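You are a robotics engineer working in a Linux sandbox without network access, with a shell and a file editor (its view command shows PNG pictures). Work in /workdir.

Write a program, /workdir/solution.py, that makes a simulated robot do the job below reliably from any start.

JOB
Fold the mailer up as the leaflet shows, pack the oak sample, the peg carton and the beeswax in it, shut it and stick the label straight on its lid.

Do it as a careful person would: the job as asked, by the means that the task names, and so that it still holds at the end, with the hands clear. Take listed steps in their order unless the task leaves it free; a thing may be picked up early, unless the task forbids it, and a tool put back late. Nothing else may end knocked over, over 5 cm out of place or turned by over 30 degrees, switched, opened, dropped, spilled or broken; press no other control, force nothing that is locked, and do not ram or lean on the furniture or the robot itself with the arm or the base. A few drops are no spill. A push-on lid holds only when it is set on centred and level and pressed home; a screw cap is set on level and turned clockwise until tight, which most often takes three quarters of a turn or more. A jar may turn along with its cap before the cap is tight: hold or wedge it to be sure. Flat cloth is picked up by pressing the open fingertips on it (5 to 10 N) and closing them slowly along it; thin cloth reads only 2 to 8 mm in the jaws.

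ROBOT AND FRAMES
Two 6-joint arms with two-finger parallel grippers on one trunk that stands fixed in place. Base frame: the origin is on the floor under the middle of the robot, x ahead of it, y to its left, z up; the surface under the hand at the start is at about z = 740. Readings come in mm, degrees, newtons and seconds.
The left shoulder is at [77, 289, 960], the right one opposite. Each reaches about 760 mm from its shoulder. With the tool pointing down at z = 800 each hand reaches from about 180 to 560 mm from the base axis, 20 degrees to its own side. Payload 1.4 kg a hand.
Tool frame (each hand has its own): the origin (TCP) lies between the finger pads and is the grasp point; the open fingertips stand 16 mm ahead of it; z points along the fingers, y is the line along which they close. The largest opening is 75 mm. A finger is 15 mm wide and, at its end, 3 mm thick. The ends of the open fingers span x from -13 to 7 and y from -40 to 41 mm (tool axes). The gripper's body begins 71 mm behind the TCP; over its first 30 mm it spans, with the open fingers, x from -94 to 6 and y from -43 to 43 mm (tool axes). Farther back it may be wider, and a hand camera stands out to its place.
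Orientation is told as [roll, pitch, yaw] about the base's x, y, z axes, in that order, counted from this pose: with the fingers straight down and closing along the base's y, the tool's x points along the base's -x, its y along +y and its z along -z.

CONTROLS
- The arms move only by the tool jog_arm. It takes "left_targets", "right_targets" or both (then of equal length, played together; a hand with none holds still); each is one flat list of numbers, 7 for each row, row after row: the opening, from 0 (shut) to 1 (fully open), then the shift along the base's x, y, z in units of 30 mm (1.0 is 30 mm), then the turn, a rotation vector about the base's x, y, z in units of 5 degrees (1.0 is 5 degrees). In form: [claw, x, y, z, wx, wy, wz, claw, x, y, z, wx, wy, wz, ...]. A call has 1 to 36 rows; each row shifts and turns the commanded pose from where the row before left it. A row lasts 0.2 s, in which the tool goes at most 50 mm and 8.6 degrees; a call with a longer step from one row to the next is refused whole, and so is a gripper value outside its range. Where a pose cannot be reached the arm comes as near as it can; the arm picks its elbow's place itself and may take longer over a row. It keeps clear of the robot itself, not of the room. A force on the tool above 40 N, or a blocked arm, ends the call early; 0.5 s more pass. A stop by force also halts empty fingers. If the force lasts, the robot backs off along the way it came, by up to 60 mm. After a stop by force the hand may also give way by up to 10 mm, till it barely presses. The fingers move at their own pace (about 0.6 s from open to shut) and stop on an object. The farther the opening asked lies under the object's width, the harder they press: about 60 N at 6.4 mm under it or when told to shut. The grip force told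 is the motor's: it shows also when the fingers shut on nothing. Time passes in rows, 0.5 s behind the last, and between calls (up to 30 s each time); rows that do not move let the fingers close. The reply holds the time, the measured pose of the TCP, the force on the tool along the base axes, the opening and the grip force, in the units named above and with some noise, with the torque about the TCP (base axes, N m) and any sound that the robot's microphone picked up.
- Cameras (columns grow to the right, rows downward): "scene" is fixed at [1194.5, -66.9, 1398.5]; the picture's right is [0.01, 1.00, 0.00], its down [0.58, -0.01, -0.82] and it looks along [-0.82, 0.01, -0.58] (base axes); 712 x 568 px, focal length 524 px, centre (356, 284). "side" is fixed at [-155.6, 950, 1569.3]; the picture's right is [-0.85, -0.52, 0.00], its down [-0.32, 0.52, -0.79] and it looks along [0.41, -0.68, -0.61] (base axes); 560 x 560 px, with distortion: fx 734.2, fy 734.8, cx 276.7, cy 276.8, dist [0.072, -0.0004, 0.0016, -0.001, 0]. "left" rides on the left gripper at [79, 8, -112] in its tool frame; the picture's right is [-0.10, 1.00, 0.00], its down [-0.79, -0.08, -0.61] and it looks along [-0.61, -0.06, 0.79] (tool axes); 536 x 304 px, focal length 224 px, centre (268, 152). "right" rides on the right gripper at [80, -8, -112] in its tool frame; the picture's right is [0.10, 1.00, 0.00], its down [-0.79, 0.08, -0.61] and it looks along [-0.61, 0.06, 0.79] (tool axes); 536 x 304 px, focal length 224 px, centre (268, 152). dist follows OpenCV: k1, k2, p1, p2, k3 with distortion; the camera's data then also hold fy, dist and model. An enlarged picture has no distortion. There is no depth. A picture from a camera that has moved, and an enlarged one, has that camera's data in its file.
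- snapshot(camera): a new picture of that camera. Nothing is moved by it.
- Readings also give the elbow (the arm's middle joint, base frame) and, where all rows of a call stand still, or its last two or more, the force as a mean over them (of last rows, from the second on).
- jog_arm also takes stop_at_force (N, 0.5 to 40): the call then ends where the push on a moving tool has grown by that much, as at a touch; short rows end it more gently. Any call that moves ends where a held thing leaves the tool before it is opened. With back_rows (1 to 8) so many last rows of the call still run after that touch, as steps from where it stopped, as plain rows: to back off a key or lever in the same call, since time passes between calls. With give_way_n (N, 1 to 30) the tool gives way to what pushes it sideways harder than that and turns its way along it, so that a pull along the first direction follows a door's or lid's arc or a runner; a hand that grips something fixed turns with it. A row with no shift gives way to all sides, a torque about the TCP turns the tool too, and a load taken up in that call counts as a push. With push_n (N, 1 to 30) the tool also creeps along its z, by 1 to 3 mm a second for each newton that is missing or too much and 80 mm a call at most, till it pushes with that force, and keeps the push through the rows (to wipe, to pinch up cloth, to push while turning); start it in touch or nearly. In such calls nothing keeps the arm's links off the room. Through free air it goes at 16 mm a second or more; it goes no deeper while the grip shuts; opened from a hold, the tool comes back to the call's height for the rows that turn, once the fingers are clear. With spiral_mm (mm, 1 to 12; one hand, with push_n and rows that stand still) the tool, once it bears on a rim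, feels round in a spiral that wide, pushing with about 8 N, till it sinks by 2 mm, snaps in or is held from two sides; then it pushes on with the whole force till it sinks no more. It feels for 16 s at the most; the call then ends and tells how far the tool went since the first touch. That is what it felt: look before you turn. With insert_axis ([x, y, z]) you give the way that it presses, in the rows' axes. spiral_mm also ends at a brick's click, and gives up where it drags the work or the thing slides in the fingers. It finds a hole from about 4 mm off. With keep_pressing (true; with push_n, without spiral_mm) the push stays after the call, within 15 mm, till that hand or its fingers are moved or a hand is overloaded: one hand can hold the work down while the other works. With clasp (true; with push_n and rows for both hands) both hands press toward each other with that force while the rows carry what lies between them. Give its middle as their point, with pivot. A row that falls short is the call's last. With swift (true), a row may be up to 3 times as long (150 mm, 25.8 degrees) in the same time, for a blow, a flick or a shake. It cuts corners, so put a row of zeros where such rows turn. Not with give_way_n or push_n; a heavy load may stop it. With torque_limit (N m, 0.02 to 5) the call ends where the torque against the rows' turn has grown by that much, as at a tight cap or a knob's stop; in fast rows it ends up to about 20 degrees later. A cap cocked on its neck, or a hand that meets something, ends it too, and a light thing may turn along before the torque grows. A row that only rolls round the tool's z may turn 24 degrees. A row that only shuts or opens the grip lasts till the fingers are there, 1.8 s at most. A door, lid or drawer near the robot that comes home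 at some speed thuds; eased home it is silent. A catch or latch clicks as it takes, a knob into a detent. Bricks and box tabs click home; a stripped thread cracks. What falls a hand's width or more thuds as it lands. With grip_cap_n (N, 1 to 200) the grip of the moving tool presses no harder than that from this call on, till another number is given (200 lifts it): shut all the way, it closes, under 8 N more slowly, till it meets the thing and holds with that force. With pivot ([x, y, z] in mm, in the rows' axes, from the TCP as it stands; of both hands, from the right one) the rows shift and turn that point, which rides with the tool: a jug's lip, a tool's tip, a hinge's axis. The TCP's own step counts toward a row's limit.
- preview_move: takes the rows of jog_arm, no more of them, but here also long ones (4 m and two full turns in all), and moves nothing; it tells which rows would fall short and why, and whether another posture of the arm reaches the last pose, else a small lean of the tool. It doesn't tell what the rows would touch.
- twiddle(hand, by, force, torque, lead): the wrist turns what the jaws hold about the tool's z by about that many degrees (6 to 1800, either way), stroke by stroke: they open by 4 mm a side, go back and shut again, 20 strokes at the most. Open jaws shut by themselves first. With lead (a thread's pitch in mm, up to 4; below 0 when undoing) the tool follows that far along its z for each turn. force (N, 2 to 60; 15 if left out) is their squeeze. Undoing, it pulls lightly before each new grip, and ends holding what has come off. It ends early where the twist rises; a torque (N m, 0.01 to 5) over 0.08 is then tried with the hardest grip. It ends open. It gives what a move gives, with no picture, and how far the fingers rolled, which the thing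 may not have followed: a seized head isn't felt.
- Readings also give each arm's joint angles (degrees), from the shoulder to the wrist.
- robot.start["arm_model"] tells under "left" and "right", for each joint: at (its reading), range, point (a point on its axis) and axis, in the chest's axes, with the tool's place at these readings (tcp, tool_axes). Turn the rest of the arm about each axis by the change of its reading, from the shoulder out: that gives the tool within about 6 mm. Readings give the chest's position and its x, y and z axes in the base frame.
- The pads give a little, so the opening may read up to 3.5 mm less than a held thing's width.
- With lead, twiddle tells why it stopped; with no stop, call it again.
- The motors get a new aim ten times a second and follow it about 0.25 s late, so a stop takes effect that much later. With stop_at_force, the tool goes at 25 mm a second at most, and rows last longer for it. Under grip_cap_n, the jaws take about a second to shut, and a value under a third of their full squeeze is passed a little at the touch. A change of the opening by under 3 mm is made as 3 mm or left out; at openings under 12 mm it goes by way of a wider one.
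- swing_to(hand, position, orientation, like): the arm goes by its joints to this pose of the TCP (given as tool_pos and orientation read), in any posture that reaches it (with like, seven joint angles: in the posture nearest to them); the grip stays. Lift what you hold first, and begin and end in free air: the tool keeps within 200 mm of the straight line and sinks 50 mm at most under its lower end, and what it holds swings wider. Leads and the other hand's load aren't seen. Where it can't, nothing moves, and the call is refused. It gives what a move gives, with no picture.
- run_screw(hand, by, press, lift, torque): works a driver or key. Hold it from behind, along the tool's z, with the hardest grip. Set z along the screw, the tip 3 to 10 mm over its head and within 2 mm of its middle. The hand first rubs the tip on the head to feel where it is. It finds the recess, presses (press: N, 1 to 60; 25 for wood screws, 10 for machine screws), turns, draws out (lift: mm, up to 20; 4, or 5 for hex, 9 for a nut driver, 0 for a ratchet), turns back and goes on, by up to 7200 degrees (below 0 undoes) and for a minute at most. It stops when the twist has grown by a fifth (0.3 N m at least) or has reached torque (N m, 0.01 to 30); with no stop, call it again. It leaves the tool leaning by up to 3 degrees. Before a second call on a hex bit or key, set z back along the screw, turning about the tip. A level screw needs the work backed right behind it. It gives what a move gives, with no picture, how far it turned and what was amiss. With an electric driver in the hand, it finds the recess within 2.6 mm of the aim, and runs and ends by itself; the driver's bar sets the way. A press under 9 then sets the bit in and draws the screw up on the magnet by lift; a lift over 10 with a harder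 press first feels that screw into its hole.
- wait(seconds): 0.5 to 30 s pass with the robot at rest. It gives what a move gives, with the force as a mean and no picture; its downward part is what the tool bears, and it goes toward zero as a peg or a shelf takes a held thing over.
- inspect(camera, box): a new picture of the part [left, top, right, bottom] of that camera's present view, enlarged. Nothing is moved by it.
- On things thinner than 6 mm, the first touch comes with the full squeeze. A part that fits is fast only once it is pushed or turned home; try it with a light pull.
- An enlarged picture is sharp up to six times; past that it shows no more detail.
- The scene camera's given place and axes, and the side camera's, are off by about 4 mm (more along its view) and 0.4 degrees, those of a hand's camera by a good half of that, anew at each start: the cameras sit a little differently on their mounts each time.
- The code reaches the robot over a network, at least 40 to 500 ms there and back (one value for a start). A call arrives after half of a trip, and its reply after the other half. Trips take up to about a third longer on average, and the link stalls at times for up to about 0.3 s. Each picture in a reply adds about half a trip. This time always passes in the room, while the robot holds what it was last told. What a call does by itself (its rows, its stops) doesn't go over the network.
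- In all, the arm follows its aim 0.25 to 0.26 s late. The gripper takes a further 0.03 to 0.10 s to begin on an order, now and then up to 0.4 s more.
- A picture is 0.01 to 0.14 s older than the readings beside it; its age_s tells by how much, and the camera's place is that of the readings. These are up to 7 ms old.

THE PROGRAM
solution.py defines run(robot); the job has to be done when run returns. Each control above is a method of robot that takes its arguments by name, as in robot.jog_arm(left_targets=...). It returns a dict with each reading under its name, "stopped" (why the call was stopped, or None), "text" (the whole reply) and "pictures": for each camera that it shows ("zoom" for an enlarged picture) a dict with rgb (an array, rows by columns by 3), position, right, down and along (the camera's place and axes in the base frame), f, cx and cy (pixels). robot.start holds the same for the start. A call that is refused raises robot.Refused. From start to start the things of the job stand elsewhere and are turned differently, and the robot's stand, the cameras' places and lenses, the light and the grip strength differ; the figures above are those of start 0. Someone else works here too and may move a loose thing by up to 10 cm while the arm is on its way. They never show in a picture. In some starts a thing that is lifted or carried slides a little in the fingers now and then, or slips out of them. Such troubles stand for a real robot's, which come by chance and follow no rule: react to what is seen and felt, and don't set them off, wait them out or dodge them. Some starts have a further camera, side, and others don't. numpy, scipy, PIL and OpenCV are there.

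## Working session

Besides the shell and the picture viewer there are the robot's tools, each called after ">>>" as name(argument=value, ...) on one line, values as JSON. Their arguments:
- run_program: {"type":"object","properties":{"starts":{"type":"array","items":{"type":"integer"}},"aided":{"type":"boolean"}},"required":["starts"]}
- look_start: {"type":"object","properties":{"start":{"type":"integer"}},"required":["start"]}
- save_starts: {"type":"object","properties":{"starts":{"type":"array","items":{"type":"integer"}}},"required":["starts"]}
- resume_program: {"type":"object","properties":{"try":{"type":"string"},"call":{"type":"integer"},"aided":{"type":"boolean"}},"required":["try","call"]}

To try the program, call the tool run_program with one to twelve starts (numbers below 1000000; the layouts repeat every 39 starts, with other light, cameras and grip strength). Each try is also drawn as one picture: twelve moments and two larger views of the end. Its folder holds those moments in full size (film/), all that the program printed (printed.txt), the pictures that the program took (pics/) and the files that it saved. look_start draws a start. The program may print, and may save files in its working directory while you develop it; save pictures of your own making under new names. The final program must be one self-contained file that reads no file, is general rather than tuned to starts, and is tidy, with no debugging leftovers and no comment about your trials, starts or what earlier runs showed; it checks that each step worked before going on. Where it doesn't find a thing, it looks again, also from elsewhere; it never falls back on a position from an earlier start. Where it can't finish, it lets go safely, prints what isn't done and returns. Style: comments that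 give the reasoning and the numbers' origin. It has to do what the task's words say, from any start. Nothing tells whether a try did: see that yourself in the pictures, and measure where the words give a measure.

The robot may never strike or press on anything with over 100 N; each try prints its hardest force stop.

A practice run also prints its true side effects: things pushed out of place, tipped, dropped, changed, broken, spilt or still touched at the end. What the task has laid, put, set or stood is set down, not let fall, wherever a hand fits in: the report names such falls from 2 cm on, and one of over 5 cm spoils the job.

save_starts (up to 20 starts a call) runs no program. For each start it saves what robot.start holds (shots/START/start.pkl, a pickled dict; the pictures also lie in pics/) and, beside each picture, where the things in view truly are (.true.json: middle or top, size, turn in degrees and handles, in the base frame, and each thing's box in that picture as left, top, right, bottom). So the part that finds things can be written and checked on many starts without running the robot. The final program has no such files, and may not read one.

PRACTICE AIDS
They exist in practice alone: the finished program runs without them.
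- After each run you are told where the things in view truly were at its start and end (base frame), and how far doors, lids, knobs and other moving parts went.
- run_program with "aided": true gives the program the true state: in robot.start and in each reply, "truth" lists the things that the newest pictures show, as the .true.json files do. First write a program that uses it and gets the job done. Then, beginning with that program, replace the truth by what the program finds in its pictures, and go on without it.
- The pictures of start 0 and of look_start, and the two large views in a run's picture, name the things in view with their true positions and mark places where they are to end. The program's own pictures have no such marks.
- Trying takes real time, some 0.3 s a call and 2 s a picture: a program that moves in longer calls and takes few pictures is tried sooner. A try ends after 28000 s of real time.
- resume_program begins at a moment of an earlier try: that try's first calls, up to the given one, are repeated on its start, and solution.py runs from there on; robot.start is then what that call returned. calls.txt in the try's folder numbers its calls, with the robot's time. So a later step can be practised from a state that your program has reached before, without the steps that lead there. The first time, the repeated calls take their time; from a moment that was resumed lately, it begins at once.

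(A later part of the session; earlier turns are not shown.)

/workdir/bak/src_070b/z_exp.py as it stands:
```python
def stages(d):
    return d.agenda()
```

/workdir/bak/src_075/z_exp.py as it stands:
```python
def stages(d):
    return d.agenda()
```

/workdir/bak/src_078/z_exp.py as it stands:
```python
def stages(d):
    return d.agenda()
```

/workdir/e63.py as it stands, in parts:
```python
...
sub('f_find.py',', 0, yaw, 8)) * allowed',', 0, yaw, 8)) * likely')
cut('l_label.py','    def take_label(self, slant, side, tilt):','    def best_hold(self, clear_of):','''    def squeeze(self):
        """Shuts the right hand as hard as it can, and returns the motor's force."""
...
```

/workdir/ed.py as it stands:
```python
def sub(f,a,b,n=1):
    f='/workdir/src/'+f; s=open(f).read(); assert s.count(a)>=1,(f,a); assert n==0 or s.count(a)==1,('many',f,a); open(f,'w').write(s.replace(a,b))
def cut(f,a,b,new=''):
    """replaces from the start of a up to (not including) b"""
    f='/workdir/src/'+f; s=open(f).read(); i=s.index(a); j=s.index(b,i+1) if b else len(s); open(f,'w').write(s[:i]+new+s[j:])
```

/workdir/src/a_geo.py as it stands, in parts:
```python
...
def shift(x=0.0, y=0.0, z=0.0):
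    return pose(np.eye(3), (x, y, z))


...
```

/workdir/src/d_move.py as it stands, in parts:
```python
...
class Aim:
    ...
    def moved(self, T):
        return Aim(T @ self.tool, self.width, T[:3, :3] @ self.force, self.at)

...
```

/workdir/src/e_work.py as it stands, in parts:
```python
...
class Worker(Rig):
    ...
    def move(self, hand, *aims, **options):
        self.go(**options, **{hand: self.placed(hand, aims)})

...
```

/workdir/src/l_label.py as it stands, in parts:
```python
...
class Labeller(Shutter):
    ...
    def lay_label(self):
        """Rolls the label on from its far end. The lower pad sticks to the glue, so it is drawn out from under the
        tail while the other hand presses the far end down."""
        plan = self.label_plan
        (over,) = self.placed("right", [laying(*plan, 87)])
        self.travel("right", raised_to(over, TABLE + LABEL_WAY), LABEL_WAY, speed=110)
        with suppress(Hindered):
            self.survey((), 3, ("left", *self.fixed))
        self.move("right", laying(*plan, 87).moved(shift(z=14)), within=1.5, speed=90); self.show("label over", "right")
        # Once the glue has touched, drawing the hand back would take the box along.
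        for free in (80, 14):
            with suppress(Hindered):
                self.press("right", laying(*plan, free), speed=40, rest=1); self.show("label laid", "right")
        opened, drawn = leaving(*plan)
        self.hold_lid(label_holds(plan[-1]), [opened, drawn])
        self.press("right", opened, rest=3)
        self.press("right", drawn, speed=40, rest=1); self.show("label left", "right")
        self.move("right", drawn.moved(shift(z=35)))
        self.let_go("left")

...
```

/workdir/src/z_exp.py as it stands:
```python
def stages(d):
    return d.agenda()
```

```bash
cd /workdir && cat > e.py <<'E'
from ed import *
sub('l_label.py','''        self.move("right", drawn.moved(shift(z=35)))
''','')
E
python3 e.py; cat src/a_geo.py
```

```text
import re
from collections import namedtuple
from contextlib import suppress
from functools import partial

import cv2
import numpy as np
from scipy.optimize import minimize
from scipy.sparse.csgraph import dijkstra
from scipy.spatial import KDTree
from scipy.spatial.distance import cdist
from scipy.spatial.transform import Rotation

X, Y, Z = np.eye(3)
TABLE = 740.0
CARD = 3.0
HANDS = ("left", "right")


# ---------------------------------------------------------------- poses (4 x 4, mm and degrees)

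def unit(v):
    return np.asarray(v, float) / np.linalg.norm(v)


def pose(R, p):
    T = np.eye(4)
    T[:3, :3], T[:3, 3] = R, p
    return T


def shift(x=0.0, y=0.0, z=0.0):
    return pose(np.eye(3), (x, y, z))


def spin(axis, degrees, about=(0, 0, 0)):
    """A turn about the line through `about` along the unit vector `axis`."""
    x, y, z = axis
    K = np.array([[0, -z, y], [z, 0, -x], [-y, x, 0]])
    R = np.eye(3) + np.sin(np.radians(degrees)) * K + (1 - np.cos(np.radians(degrees))) * K @ K
    return pose(R, about - R @ about)


def nudge(six, about):
    """A turn by the rotation vector six[3:] about a point, then a shift by six[:3]."""
    angle = np.linalg.norm(six[3:])
    return shift(*six[:3]) @ spin(six[3:] / max(angle, 1e-12), angle, about)


def between(A, B):
    """The shift and the rotation vector that take pose A to pose B."""
    return np.r_[B[:3, 3] - A[:3, 3], Rotation.from_matrix(B[:3, :3] @ A[:3, :3].T).as_rotvec(degrees=True)]


def inverse(T):
    return pose(T[:3, :3].T, -T[:3, :3].T @ T[:3, 3])


def apply(T, points):
    return np.asarray(points, float) @ T[:3, :3].T + T[:3, 3]


def cos(degrees):
    return np.cos(np.radians(degrees))


def sin(degrees):
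    return np.sin(np.radians(degrees))


# ---------------------------------------------------------------- the blank

def mirrored(half):
    return half + [(-u, v) for u, v in reversed(half)]


def blank_panels():
    """name -> (parent, point on the crease, crease axis, outline), as the blank lies flat."""
    notch = [(11 * cos(a), -127.5 + 11 * sin(a)) for a in (70, 35, 0)]
    corner = [(55 + 22 * cos(a), 283 + 22 * sin(a)) for a in (0, 22, 45, 68, 90)]
    panels = {
        "floor": (None, (0, 0), X, mirrored([(93.2, -59), (93.2, 59)])),
        "front": ("floor", (0, -59), -X, mirrored(notch + [(90.3, -127.5), (90.3, -59)])),
        "back": ("floor", (0, 59), X, mirrored([(90.3, 59), (90.3, 128)])),
        "lid": ("back", (0, 128), X, mirrored([(82.4, 128), (82.4, 243)])),
        "tuck": ("lid", (0, 243), X, mirrored([(77, 243)] + corner)),
    }
    ear = [(90, 62), (141, 62), (144, 65), (144, 110.5), (119, 124), (90, 125.3)]
    one_side = {
        "front ear": ("front", 90, [(u, -v) for u, v in ear]),
        "back ear": ("back", 90, ear),
        "outer": ("floor", 93.2, [(93.2, -60.2), (162.3, -60.2), (162.3, 60.2), (93.2, 60.2)]),
        "top": ("outer", 162.3, [(162.3, -56.3), (169.2, -56), (169.2, 56), (162.3, 56.3)]),
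        "inner": ("top", 169.2, [(169.2, -56), (235.3, -52.8), (235.3, 52.8), (169.2, 56)]),
        "wing": ("lid", 81.7, [(81.7, 130.5), (91, 131.4), (99.3, 134.6), (111.2, 142.7), (124, 155.2),
                               (136.6, 171.6), (141, 179.4), (141, 214.5), (81.7, 236)]),
    }
    for side, s in (("right", 1), ("left", -1)):
        for name, (parent, crease, outline) in one_side.items():
            parent = f"{side} {parent}" if parent in one_side else parent
            panels[f"{side} {name}"] = (parent, (s * crease, 0), -s * Y, [(s * u, v) for u, v in outline])
    return {name: (parent, np.array([*at, CARD / 2]), axis, np.array([(u, v, CARD / 2) for u, v in outline]))
            for name, (parent, at, axis, outline) in panels.items()}


PANELS = blank_panels()
CREASES = list(PANELS)[1:]


def panel_frames(floor, angles):
    """name -> the pose that carries the flat blank's coordinates to where that panel is."""
    frames = {"floor": floor}
    for name in CREASES:
        parent, at, axis, _ = PANELS[name]
        frames[name] = frames[parent] @ spin(axis, angles.get(name, 0.0), at)
    return frames


def lineage(name):
    """The creases between the floor and a panel."""
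    return [] if name == "floor" else lineage(PANELS[name][0]) + [name]


def panel_map():
    """Which panel (counted from 1) each square millimetre of the flat blank belongs to."""
    owner = np.zeros((640, 640), np.uint8)
    for k, (_, _, _, outline) in enumerate(PANELS.values()):
        cv2.fillPoly(owner, [np.round((outline[:, :2] + 320) * 8).astype(np.int32)], k + 1, shift=3)
    return owner


OWNER = panel_map()


def owner_at(points):
    ij = np.clip(np.nan_to_num(points[..., :2]) + 320.5, 0, 639).astype(int)
    return OWNER[ij[..., 1], ij[..., 0]]


def edge_samples():
    """A point every 4 mm round each panel: its panel, place and outward normal, and whether the edge is cut."""
    panel, points, normals = [], [], []
    for k, (_, _, _, outline) in enumerate(PANELS.values()):
        following = np.roll(outline, -1, 0)
        sense = np.sign(np.cross(outline, following)[:, 2].sum())
        for a, b in zip(outline, following):
            n = max(1, int(np.linalg.norm(b - a) / 4))
            panel += [k] * n
            points += [a + (b - a) * (i + 0.5) / n for i in range(n)]
            normals += [sense * np.cross(unit(b - a), Z)] * n
    panel, points, normals = np.array(panel), np.array(points), np.array(normals)
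    cut = np.ones(len(panel), bool)
    for k, (parent, at, axis, _) in enumerate(PANELS.values()):
        if parent:
            on_crease = np.linalg.norm(np.cross(points - at, axis), axis=1) < 1
            beside = owner_at(points + 2 * normals) == k + 1
            cut &= ~(on_crease & ((panel == k) | beside))
    return panel, points, normals, cut


EDGE_PANEL, EDGE_POINT, EDGE_NORMAL, EDGE_CUT = edge_samples()


def card_points(frames):
    T = np.array(list(frames.values()))[EDGE_PANEL]
    return np.einsum("nij,nj->ni", T[:, :3, :3], EDGE_POINT) + T[:, :3, 3]


# ---------------------------------------------------------------- kinematics

REAL_JOINTS = [0, 1, 3, 4, 5, 6]


class Chain:
    """Kinematics of one arm, from the table in robot.start."""

    def __init__(self, start, hand):
        model = start["arm_model"][hand]
        chest = pose(np.array(start["chest axes"], float).T, start["chest position"])
        self.at = np.array(model["at"])[REAL_JOINTS]
        # The model is a degree or two off, and the elbow is unsteady near 14 degrees, where the arm is straight.
        self.limits = np.array(model["range"], float)[REAL_JOINTS] + (2.5, -2.5)
        self.limits[2, 0] = 22
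        self.points = apply(chest, np.array(model["point"])[REAL_JOINTS])
        self.axes = np.array([unit(chest[:3, :3] @ a) for a in np.array(model["axis"])[REAL_JOINTS]])
        self.tool = chest @ pose(Rotation.from_matrix(np.array(model["tool_axes"]).T).as_matrix(), model["tcp"])

    def forward(self, q):
        """The tool's pose, and each joint's point and axis."""
        T, points, axes = np.eye(4), np.zeros((6, 3)), np.zeros((6, 3))
        for k in range(6):
            points[k], axes[k] = T[:3, :3] @ self.points[k] + T[:3, 3], T[:3, :3] @ self.axes[k]
            T = T @ spin(self.axes[k], q[k] - self.at[k], self.points[k])
        return T @ self.tool, points, axes

    def jacobian(self, q):
        """mm and degrees at the TCP for each degree of each joint."""
        tool, points, axes = self.forward(q)
        return np.vstack([np.radians(np.cross(axes, tool[:3, 3] - points)).T, axes.T])

    def solve(self, tool, q):
        """The joint angles for a pose, sought from q on. Where a joint's range ends, the place is kept before the turn."""
        def newton(turn, free):
            weight = np.repeat([1, turn], 3)
            A = J * weight[:, None] * free
            return np.linalg.solve(A.T @ A + 0.05 * np.eye(6), A.T @ (miss * weight))

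        for _ in range(40):
            miss, J = between(self.forward(q)[0], tool), self.jacobian(q)
            step = newton(4, True)
            free = np.where(step < 0, q > self.limits[:, 0], q < self.limits[:, 1])
            if not free.all():
                step = newton(1, free)
            q = np.clip(q + step / max(1, np.abs(step).max() / 20), *self.limits.T)
            if np.abs(step).max() < 0.1:
                break
        return q
```

```bash
cd /workdir && cat src/b_see.py; sed -n 1,99p src/c_world.py; sed -n 150,160p src/c_world.py
```

```text
# ---------------------------------------------------------------- pictures

def balanced(rgb):
    """Takes out a camera's colour cast: the wooden table gets 0.68 of its red as blue, the card 2.2 times."""
    red, green, blue = rgb[::3, ::3].reshape(-1, 3).T + 1
    tints = []
    for ratio, kind in ((0.68, (red > 1.2 * blue) & (red > 70) & (green > 0.75 * red) & (green < 0.97 * red)),
                        (2.2, (blue > 1.65 * red) & (blue > 55) & (green > 1.25 * red))):
        if kind.mean() > 0.03:
            tints.append(np.median(blue[kind] / red[kind]) / ratio)
    tint = np.clip(np.mean(tints), 0.8, 1.25) if tints else 1.0
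    return rgb * np.float32([tint ** 0.5, 1, tint ** -0.5])


class View:
    """A picture with its camera."""

    def __init__(self, picture):
        self.rgb = balanced(np.asarray(picture["rgb"]).astype(np.float32))
        axes = np.array([picture["right"], picture["down"], picture["along"]], float).T
        self.told = pose(Rotation.from_matrix(axes).as_matrix(), picture["position"])
        self.camera = self.told
        self.f = np.array([picture["f"], picture.get("fy", picture["f"])])
        self.centre = np.array([picture["cx"], picture["cy"]]) - 0.5
        self.dist = picture.get("dist")
        self.size = np.array(self.rgb.shape[1::-1])

    def project(self, points):
        d = apply(inverse(self.camera), points)
        xy = d[..., :2] / np.maximum(d[..., 2:], 1e-3)
        if self.dist is not None:
            k1, k2, p1, p2, k3 = self.dist
            x, y = xy[..., 0], xy[..., 1]
            r2 = np.minimum(x * x + y * y, 2.0)
            k = 1 + r2 * (k1 + r2 * (k2 + r2 * k3))
            xy = np.stack([x * k + 2 * p1 * x * y + p2 * (r2 + 2 * x * x),
                           y * k + 2 * p2 * x * y + p1 * (r2 + 2 * y * y)], -1)
        return xy * self.f + self.centre

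    def depth(self, points):
        return (np.asarray(points, float) - self.camera[:3, 3]) @ self.camera[:3, 2]

    def shows(self, points, margin=0):
        p = self.project(points)
        return (self.depth(points) > 30) & np.all((p >= margin) & (p <= self.size - 1 - margin), -1)


def pick(image, pixels):
    """The image's values at a table of pixels; not a number outside of it."""
    p = np.clip(pixels, -99, 9999).astype(np.float32)
    return cv2.remap(image, p[..., 0], p[..., 1], cv2.INTER_LINEAR,
                     borderMode=cv2.BORDER_CONSTANT, borderValue=(np.nan,) * 3)


def robust_step(J, misses, width, prior, start):
    """Least squares that pays little heed to misses far over `width`; `prior` pulls start + step to zero."""
    step = np.zeros(len(start))
    for _ in range(6):
        weight = 1 / (1 + ((misses - J @ step) / width) ** 2) ** 2 / (2 * width) ** 2
        information = J.T @ (J * weight[:, None]) + prior
        step = np.linalg.solve(information, J.T @ (weight * misses) - prior @ start)
    return step, information


def nominal_mount(hand):
    s = 1 if hand == "left" else -1
    axes = [[-0.0975 * s, 0.9952, 0], [-0.7871, -0.077 * s, -0.612], [-0.6091, -0.0597 * s, 0.7908]]
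    return pose(Rotation.from_matrix(np.array(axes).T).as_matrix(), (79.5, 7.75 * s, -111.35))


# A finger's outline as its camera sees it, in tool axes with y counted from the pad.
FINGER_BACK = [(6, y, z) for y, z in ((2.67, 14), (3.01, 12), (3.35, 10), (3.89, 7), (4.42, 4), (5.14, 0), (5.84, -4),
                                      (6.55, -8), (7.51, -12), (9.15, -16), (10.83, -20), (12.51, -24), (14.18, -28))]
FINGER_PAD = [(x, 0, z) for x, z in ((-8.12, 13), (-9.93, 11), (-12.52, 8), (-16.12, 4), (-19.13, 0), (-21.68, -4),
                                     (-24.24, -8), (-26.82, -12), (-29.42, -16), (-31.94, -20))]
FINGER_END = [(6, 1.5, 15.49)]


def find_mount(view, hand):
    """Where the camera truly sits in the tool's frame, from the outline of the dark, fully open fingers."""
    nominal = nominal_mount(hand)
    bright = view.rgb.max(2)
    lines = [(np.array(line) + 37.5 * Y) * (1, s, 1) for s in (1, -1) for line in (FINGER_BACK, FINGER_PAD, FINGER_END)]
    view.camera = nominal
    normals = []
    for line, sense in zip(lines, (1, -1, 0, -1, 1, 0)):
        across = np.gradient(view.project(line), axis=0)[:, ::-1] * (1, -1) if sense else np.array([[0, -1.0]])
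        normals += [unit(a) * (sense * np.sign(a[0]) or 1) for a in across]
    points, normals = np.concatenate(lines), np.array(normals)

    def pixels(error):
        view.camera = nudge(error, nominal[:3, 3]) @ nominal
        return view.project(points)

    error = np.zeros(6)
    for reach in (14, 12, 8, 4, 2):
        p = pixels(error)
        steps = np.arange(-reach - 3, reach + 3.1, 0.5)
        line = pick(bright, p[:, None] + normals[:, None] * steps[:, None])
        rise = line[:, 4:] - line[:, :-4]
        contrast = rise / (line[:, :-4] + 15)
        near = contrast[:, 3:-3].argmax(1)[:, None] + np.arange(7)
        weight = np.maximum(np.take_along_axis(rise, near, 1), 1e-3) ** 2
        misses = (weight * steps[near + 2]).sum(1) / weight.sum(1)
        J = np.stack([((pixels(error + e / 20) - p) * normals).sum(1) * 20 for e in np.eye(6)], 1)
        clear = contrast.max(1) > 0.15
        error = error + robust_step(J[clear], misses[clear], reach / 8,
                                    np.diag(np.array([3, 3, 3, 0.2, 0.2, 0.2]) ** -2), error)[0]
    return nudge(error, nominal[:3, 3]) @ nominal, np.mean(clear & (np.abs(misses) < 0.6))


def hand_mask(view, tool, width):
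    """The part of a picture that a gripper covers."""
    mask = np.zeros(view.size[::-1], np.uint8)
    blade = np.array([(7, -1, 17), (7, 4, 17), (-8, -1, 17), (7, 10, -12), (7, 31, -62), (-57, -1, -26), (7, -1, -62),
                      (-98, -1, -44), (-98, 28, -62), (-98, -1, -62)]) + width / 2 * Y
    body = [(x, y, z) for x in (7, -98) for y in (-56, 56) for z in (-60, -100)]
    for part in (blade, blade * (1, -1, 1), body):
        points = apply(tool, part)
        if view.depth(points).min() > 5:
            hull = cv2.convexHull(np.round(np.clip(view.project(points), -3000, 3000)).astype(np.int32))
            cv2.fillConvexPoly(mask, hull, 1)
    return mask


def card_votes(view):
    """At half size: 1 where a view shows blue card, -1 where it shows wood, 0 where the robot may be in the way."""
    red, _, blue = cv2.resize(view.rgb, None, fx=0.5, fy=0.5, interpolation=cv2.INTER_AREA).transpose(2, 0, 1)
    return (blue > 1.45 * red + 3).astype(np.float32) - (red > 1.2 * blue + 3)


def silhouette(view, frames, shape):
    """The half-size pixels that the blank covers."""
    mask = np.zeros(shape, np.uint8)
    for name, frame in frames.items():
        corners = apply(frame, PANELS[name][3])
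        if view.depth(corners).min() > 10:
            cv2.fillPoly(mask, [np.round(view.project(corners) * 4 - 2).astype(np.int32)], 1, shift=3)
    return mask


def first_card(frames, eye, points):
    """How far beyond each point the ray from the eye first meets the blank (mm; below 0 in front of it)."""
    nearest = np.full(len(points), np.inf)
    for k, frame in enumerate(frames.values()):
        back = inverse(frame)
        origin, rays = apply(back, eye), (points - eye) @ back[:3, :3].T
        t = (CARD / 2 - origin[2]) / np.where(np.abs(rays[:, 2]) < 1e-6, 1e-6, rays[:, 2])
        hit = (t > 0) & (owner_at(origin + rays * t[:, None]) == k + 1)
        nearest[hit] = np.minimum(nearest[hit], t[hit])
    return (nearest - 1) * np.linalg.norm(points - eye, axis=1)


class Edges:
    """The blank's edges that a view should show, and where it does show them."""

    def __init__(self, view, frames, hidden):
        eye = view.camera[:3, 3]
        T = np.array(list(frames.values()))[EDGE_PANEL]
        middle = card_points(frames)
        out = np.einsum("nij,nj->ni", T[:, :3, :3], EDGE_NORMAL)
        sight = (eye - middle) / np.linalg.norm(eye - middle, axis=1, keepdims=True)
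        facing = (sight * T[:, :3, 2]).sum(1)
        points = middle + T[:, :3, 2] * np.sign(facing)[:, None] * CARD / 2
        across = np.cross(np.cross(T[:, :3, 2], out), sight)
        across /= np.maximum(np.linalg.norm(across, axis=1, keepdims=True), 1e-9)
        across *= np.sign((across * out).sum(1))[:, None]
        scale = view.f[0] / np.maximum(view.depth(points), 1)
        # Against more card an edge shows only by its brown cut face, if that is over a pixel wide.
        gap = np.maximum(3.5, 2.5 / scale)[:, None]
        bare = np.isinf(first_card(frames, eye, points + across * gap))
        cut_width = -CARD * np.sign(facing) * (across * T[:, :3, 2]).sum(1) * scale
        keep = view.shows(points, 4) & (np.abs(facing) > 0.17) & (first_card(frames, eye, points) > -4)
        keep &= bare | (EDGE_CUT & (cut_width > 1.2))
        pixels = view.project(points)
        ij = np.clip(np.round(pixels), 0, view.size - 1).astype(int)
        keep &= hidden[ij[:, 1], ij[:, 0]] == 0
        self.panel, self.points, self.bare = EDGE_PANEL[keep], points[keep], bare[keep]
        self.pixels = pixels[keep]
        along = view.project(self.points + np.cross(T[keep, :3, 2], out[keep]) / 10) - self.pixels
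        normal = along[:, ::-1] * (1, -1) / np.maximum(np.linalg.norm(along, axis=1, keepdims=True), 1e-9)
        # Pixels along the normal for each millimetre that a point moves along x, y and z.
        slope = np.stack([((view.project(self.points + e / 10) - self.pixels) * normal).sum(1) * 10 for e in (X, Y, Z)], 1)
        sense = np.sign((slope * across[keep]).sum(1))[:, None]
        self.normal, self.scale = normal * sense, np.linalg.norm(slope, axis=1)
        self.across = slope * sense / self.scale[:, None]

    def search(self, view, reach):
        """For each point, how many mm outward the nearest end of the blue lies, and whether there is one in reach."""
        n = int(min(self.scale.max() * reach, 100)) + 8
        steps = np.arange(-n, n + 1)
        line = pick(view.rgb, self.pixels[:, None] + self.normal[:, None] * steps[:, None])
        # Wood and cut edges have 0.68 of their red as blue, so this is near zero on both.
        blue = line[..., 2] - 0.68 * line[..., 0]
        card = line[..., 2] > 1.45 * line[..., 0] + 3
        warm = line[..., 0] > 1.12 * line[..., 2] + 2
        k = np.arange(3, len(steps) - 7)
        level = np.where(self.bare, 0.5, 0.62)[:, None] * (blue[:, k - 2] + blue[:, k - 3]) / 2
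        edge = card[:, k - 2] & card[:, k - 3] & (blue[:, k] >= level) & (blue[:, k + 1] < level)
        # Grey beyond an edge is the robot in front of the card; but behind the raised lid there may be anything.
        warm |= ~card & (self.bare & (self.points[:, 2] > TABLE + 100))[:, None]
        edge &= np.where(self.bare[:, None], warm[:, k + 2] | warm[:, k + 4] | warm[:, k + 7],
                         warm[:, k + 1] | warm[:, k + 2] | card[:, k + 4] | card[:, k + 7])
        distance = np.where(edge, np.abs(steps[k] + 0.5), np.inf)
        best, rows = distance.argmin(1), np.arange(len(distance))
        a, b = blue[rows, k[best]], blue[rows, k[best] + 1]
        offset = steps[k[best]] + (a - level[rows, best]) / np.maximum(a - b, 1e-3)
        found = distance.min(1) < np.maximum(self.scale * reach, 2)
        return np.where(found, offset, 0) / self.scale, found


# ---------------------------------------------------------------- what is known

class World:
    """A Kalman filter over the errors of both arms, the fixed cameras, the mailer's place and its creases."""

    def __init__(self, start):
        self.chains = {hand: Chain(start, hand) for hand in HANDS}
        spread = {"mailer": [30, 30, 10], "creases": [0.2] * len(CREASES)}
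        for hand in HANDS:
            spread[hand, "joints"] = [1, 1.5, 1.5, 3, 3, 3]
            spread[hand, "base"] = [10, 10, 8, 0.7, 0.7, 0.7]
            spread[hand, "tool"] = [1, 1, 1]
            spread[hand, "sag"] = [0.15, 0.15, 0.2]
            spread[hand, "play"] = [0.04, 0.03, 0.03, 0.07, 0.07, 0.07]
            spread[hand, "drift"] = DRIFT
        for camera in ("scene", "side"):
            spread[camera] = [5, 5, 5, 0.4, 0.4, 0.4]
        ends = np.cumsum([len(s) for s in spread.values()])
        self.at = {key: np.arange(end - len(s), end) for (key, s), end in zip(spread.items(), ends)}
        self.x = np.zeros(ends[-1])
        self.P = np.diag(np.concatenate(list(spread.values())) ** 2.0)
        for hand in HANDS:
            self.x[self.at[hand, "sag"]] = (0.28, 0.1, 0.42)
            self.x[self.at[hand, "play"]] = (-0.14, -0.02, 0, -0.03, -0.04, -0.08)
        self.mounts = {hand: nominal_mount(hand) for hand in HANDS}
        self.last_seen_at = {hand: self.chains[hand].at for hand in HANDS}

    def floor(self):
        x, y, yaw = self.x[self.at["mailer"]]
        return shift(x, y, TABLE) @ spin(Z, yaw)

    def angles(self):
        return dict(zip(CREASES, self.x[self.at["creases"]]))

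    def frames(self):
        return panel_frames(self.floor(), self.angles())

    def reset(self, index, values, spread):
        self.x[index] = values
        self.P[index, :] = self.P[:, index] = 0
        self.P[index, index] = np.square(spread)

    def index(self, crease):
        return self.at["creases"][CREASES.index(crease)]

    def expect(self, crease, angle, spread):
        self.reset([self.index(crease)], angle, spread)

    def loosen(self, mm, degrees):
        """The mailer may have slid by about that much."""
        index = self.at["mailer"]
        self.P[index, index] += np.square([mm, mm, degrees])

    def sag(self, hand, q):
        """What each of the three pitch joints bears: the reach of the next joint's middle, in units of 250 mm."""
        tool, points, axes = self.chains[hand].forward(q)
        middles = np.array([points[3], (points[3] + points[5]) / 2, (points[5] + tool[:3, 3]) / 2])
        return np.cross(middles - points[1:4], -Z) @ axes[1] / (250, 250, 100)

    def correction(self, hand, q, way):
        """The pose that carries the tool from where it is read to where it is."""
        chain, x, at = self.chains[hand], self.x, self.at
        error = x[at[hand, "joints"]] + x[at[hand, "drift"]] + x[at[hand, "play"]] * way
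        error[1:4] += x[at[hand, "sag"]] * self.sag(hand, q)
        return (nudge(x[at[hand, "base"]], chain.points[0]) @ chain.forward(q + error)[0]
                @ shift(*x[at[hand, "tool"]]) @ inverse(chain.forward(q)[0]))

    def place(self, view):
        """Sets the view's camera; returns a point and how the camera moves about it with each unknown."""
        A = np.zeros((6, len(self.x)))
        if view.name not in HANDS:
            about = view.told[:3, 3]
            view.camera = nudge(self.x[self.at[view.name]], about) @ view.told
            A[:, self.at[view.name]] = np.eye(6)
            return about, A
        hand, chain = view.name, self.chains[view.name]
        tool = self.correction(hand, view.q, view.way) @ view.told @ inverse(nominal_mount(hand))
        view.camera = tool @ self.mounts[hand]
        J = chain.jacobian(view.q)
        A[:, self.at[hand, "joints"]] = A[:, self.at[hand, "drift"]] = J
        A[:, self.at[hand, "sag"]] = J[:, 1:4] * self.sag(hand, view.q)
        A[:, self.at[hand, "play"]] = J * view.way
        A[:, self.at[hand, "base"]] = np.eye(6)
        A[:3, self.at[hand, "base"][3:]] = np.radians(np.cross(np.eye(3), tool[:3, 3] - chain.points[0])).T
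        A[:3, self.at[hand, "tool"]] = tool[:3, :3]
        return tool[:3, 3], A

    def wander(self, hand, q):
        """The part of an arm's error that no model holds fades as the arm leaves the place where it was seen."""
        kept = 0.8 * np.exp(-np.linalg.norm(q - self.last_seen_at[hand]) / 60)
        index = self.at[hand, "drift"]
        self.x[index] *= kept
        self.P[index, :] *= kept
        self.P[:, index] *= kept
        self.P[index, index] += (1 - kept ** 2) * np.square(DRIFT)
        self.last_seen_at[hand] = q

        return good.sum(), len(good)


DRIFT = [0.08, 0.1, 0.1, 0.2, 0.2, 0.2]
```

```bash
cd /workdir; ls; wc -l src/*.py; cat mk.sh
```

```text
F.sh
L.sh
P.sh
S.sh
__pycache__
bak
body.py
bx.sh
caps.py
capsfit.py
ckpt
dv.py
e.py
e62.py
e63.py
e64.py
e65.py
e66.py
e67.py
e68.py
ed.py
fake.py
lg.sh
lib0.py
mk.sh
mont.py
old
ov.py
pics
plan.py
rs.py
runs
sc.py
shots
sl.sh
solution.py
src
start0
t1.py
t10.py
t11.py
t12.py
t13.py
t14.py
t15.py
t16.py
t17.py
t18.py
t19.py
t2.py
t20.py
t21.py
t22.py
t23.py
t24.py
t25.py
t26.py
t27.py
t28.py
t29.py
t3.py
t30.py
t31.py
t32.py
t33.py
t34.py
t35.py
t36.py
t37.py
t38.py
t40.py
t41.py
t42.py
t43.py
t44.py
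t45.py
t46.py
t47.py
t48.py
t49.py
t5.py
t50.py
t51.py
t52.py
t53.py
t54.py
t55.py
t56.py
t57.py
t58.py
t59.py
t6.py
t60.py
t61.py
t62.py
t63.py
t64.py
t66.py
t67.py
t68.py
t69.py
t7.py
t70.py
t71.py
t72.py
t73.py
t74.py
t75.py
t76.py
t77.py
t78.py
t79.py
t8.py
t80.py
t81.py
t82.py
t83.py
t84.py
t9.py
tmp
tools.py
z_old.py
z_plain.py
z_prev.py
   217 src/a_geo.py
   211 src/b_see.py
   153 src/c_world.py
   258 src/d_move.py
   166 src/e_work.py
   159 src/f_find.py
   274 src/g_room.py
   137 src/h_carry.py
   133 src/i_push.py
   390 src/j_fold.py
   190 src/k_shut.py
   158 src/l_label.py
    99 src/m_plan.py
   189 src/n_job.py
    98 src/y_dev.py
     2 src/z_exp.py
  2834 total
#!/bin/bash
# usage: mk.sh [experiment file] -> solution.py
cd /workdir; cat src/[a-y]_*.py ${1:-src/z_exp.py} > solution.py; python3 -m py_compile solution.py
```

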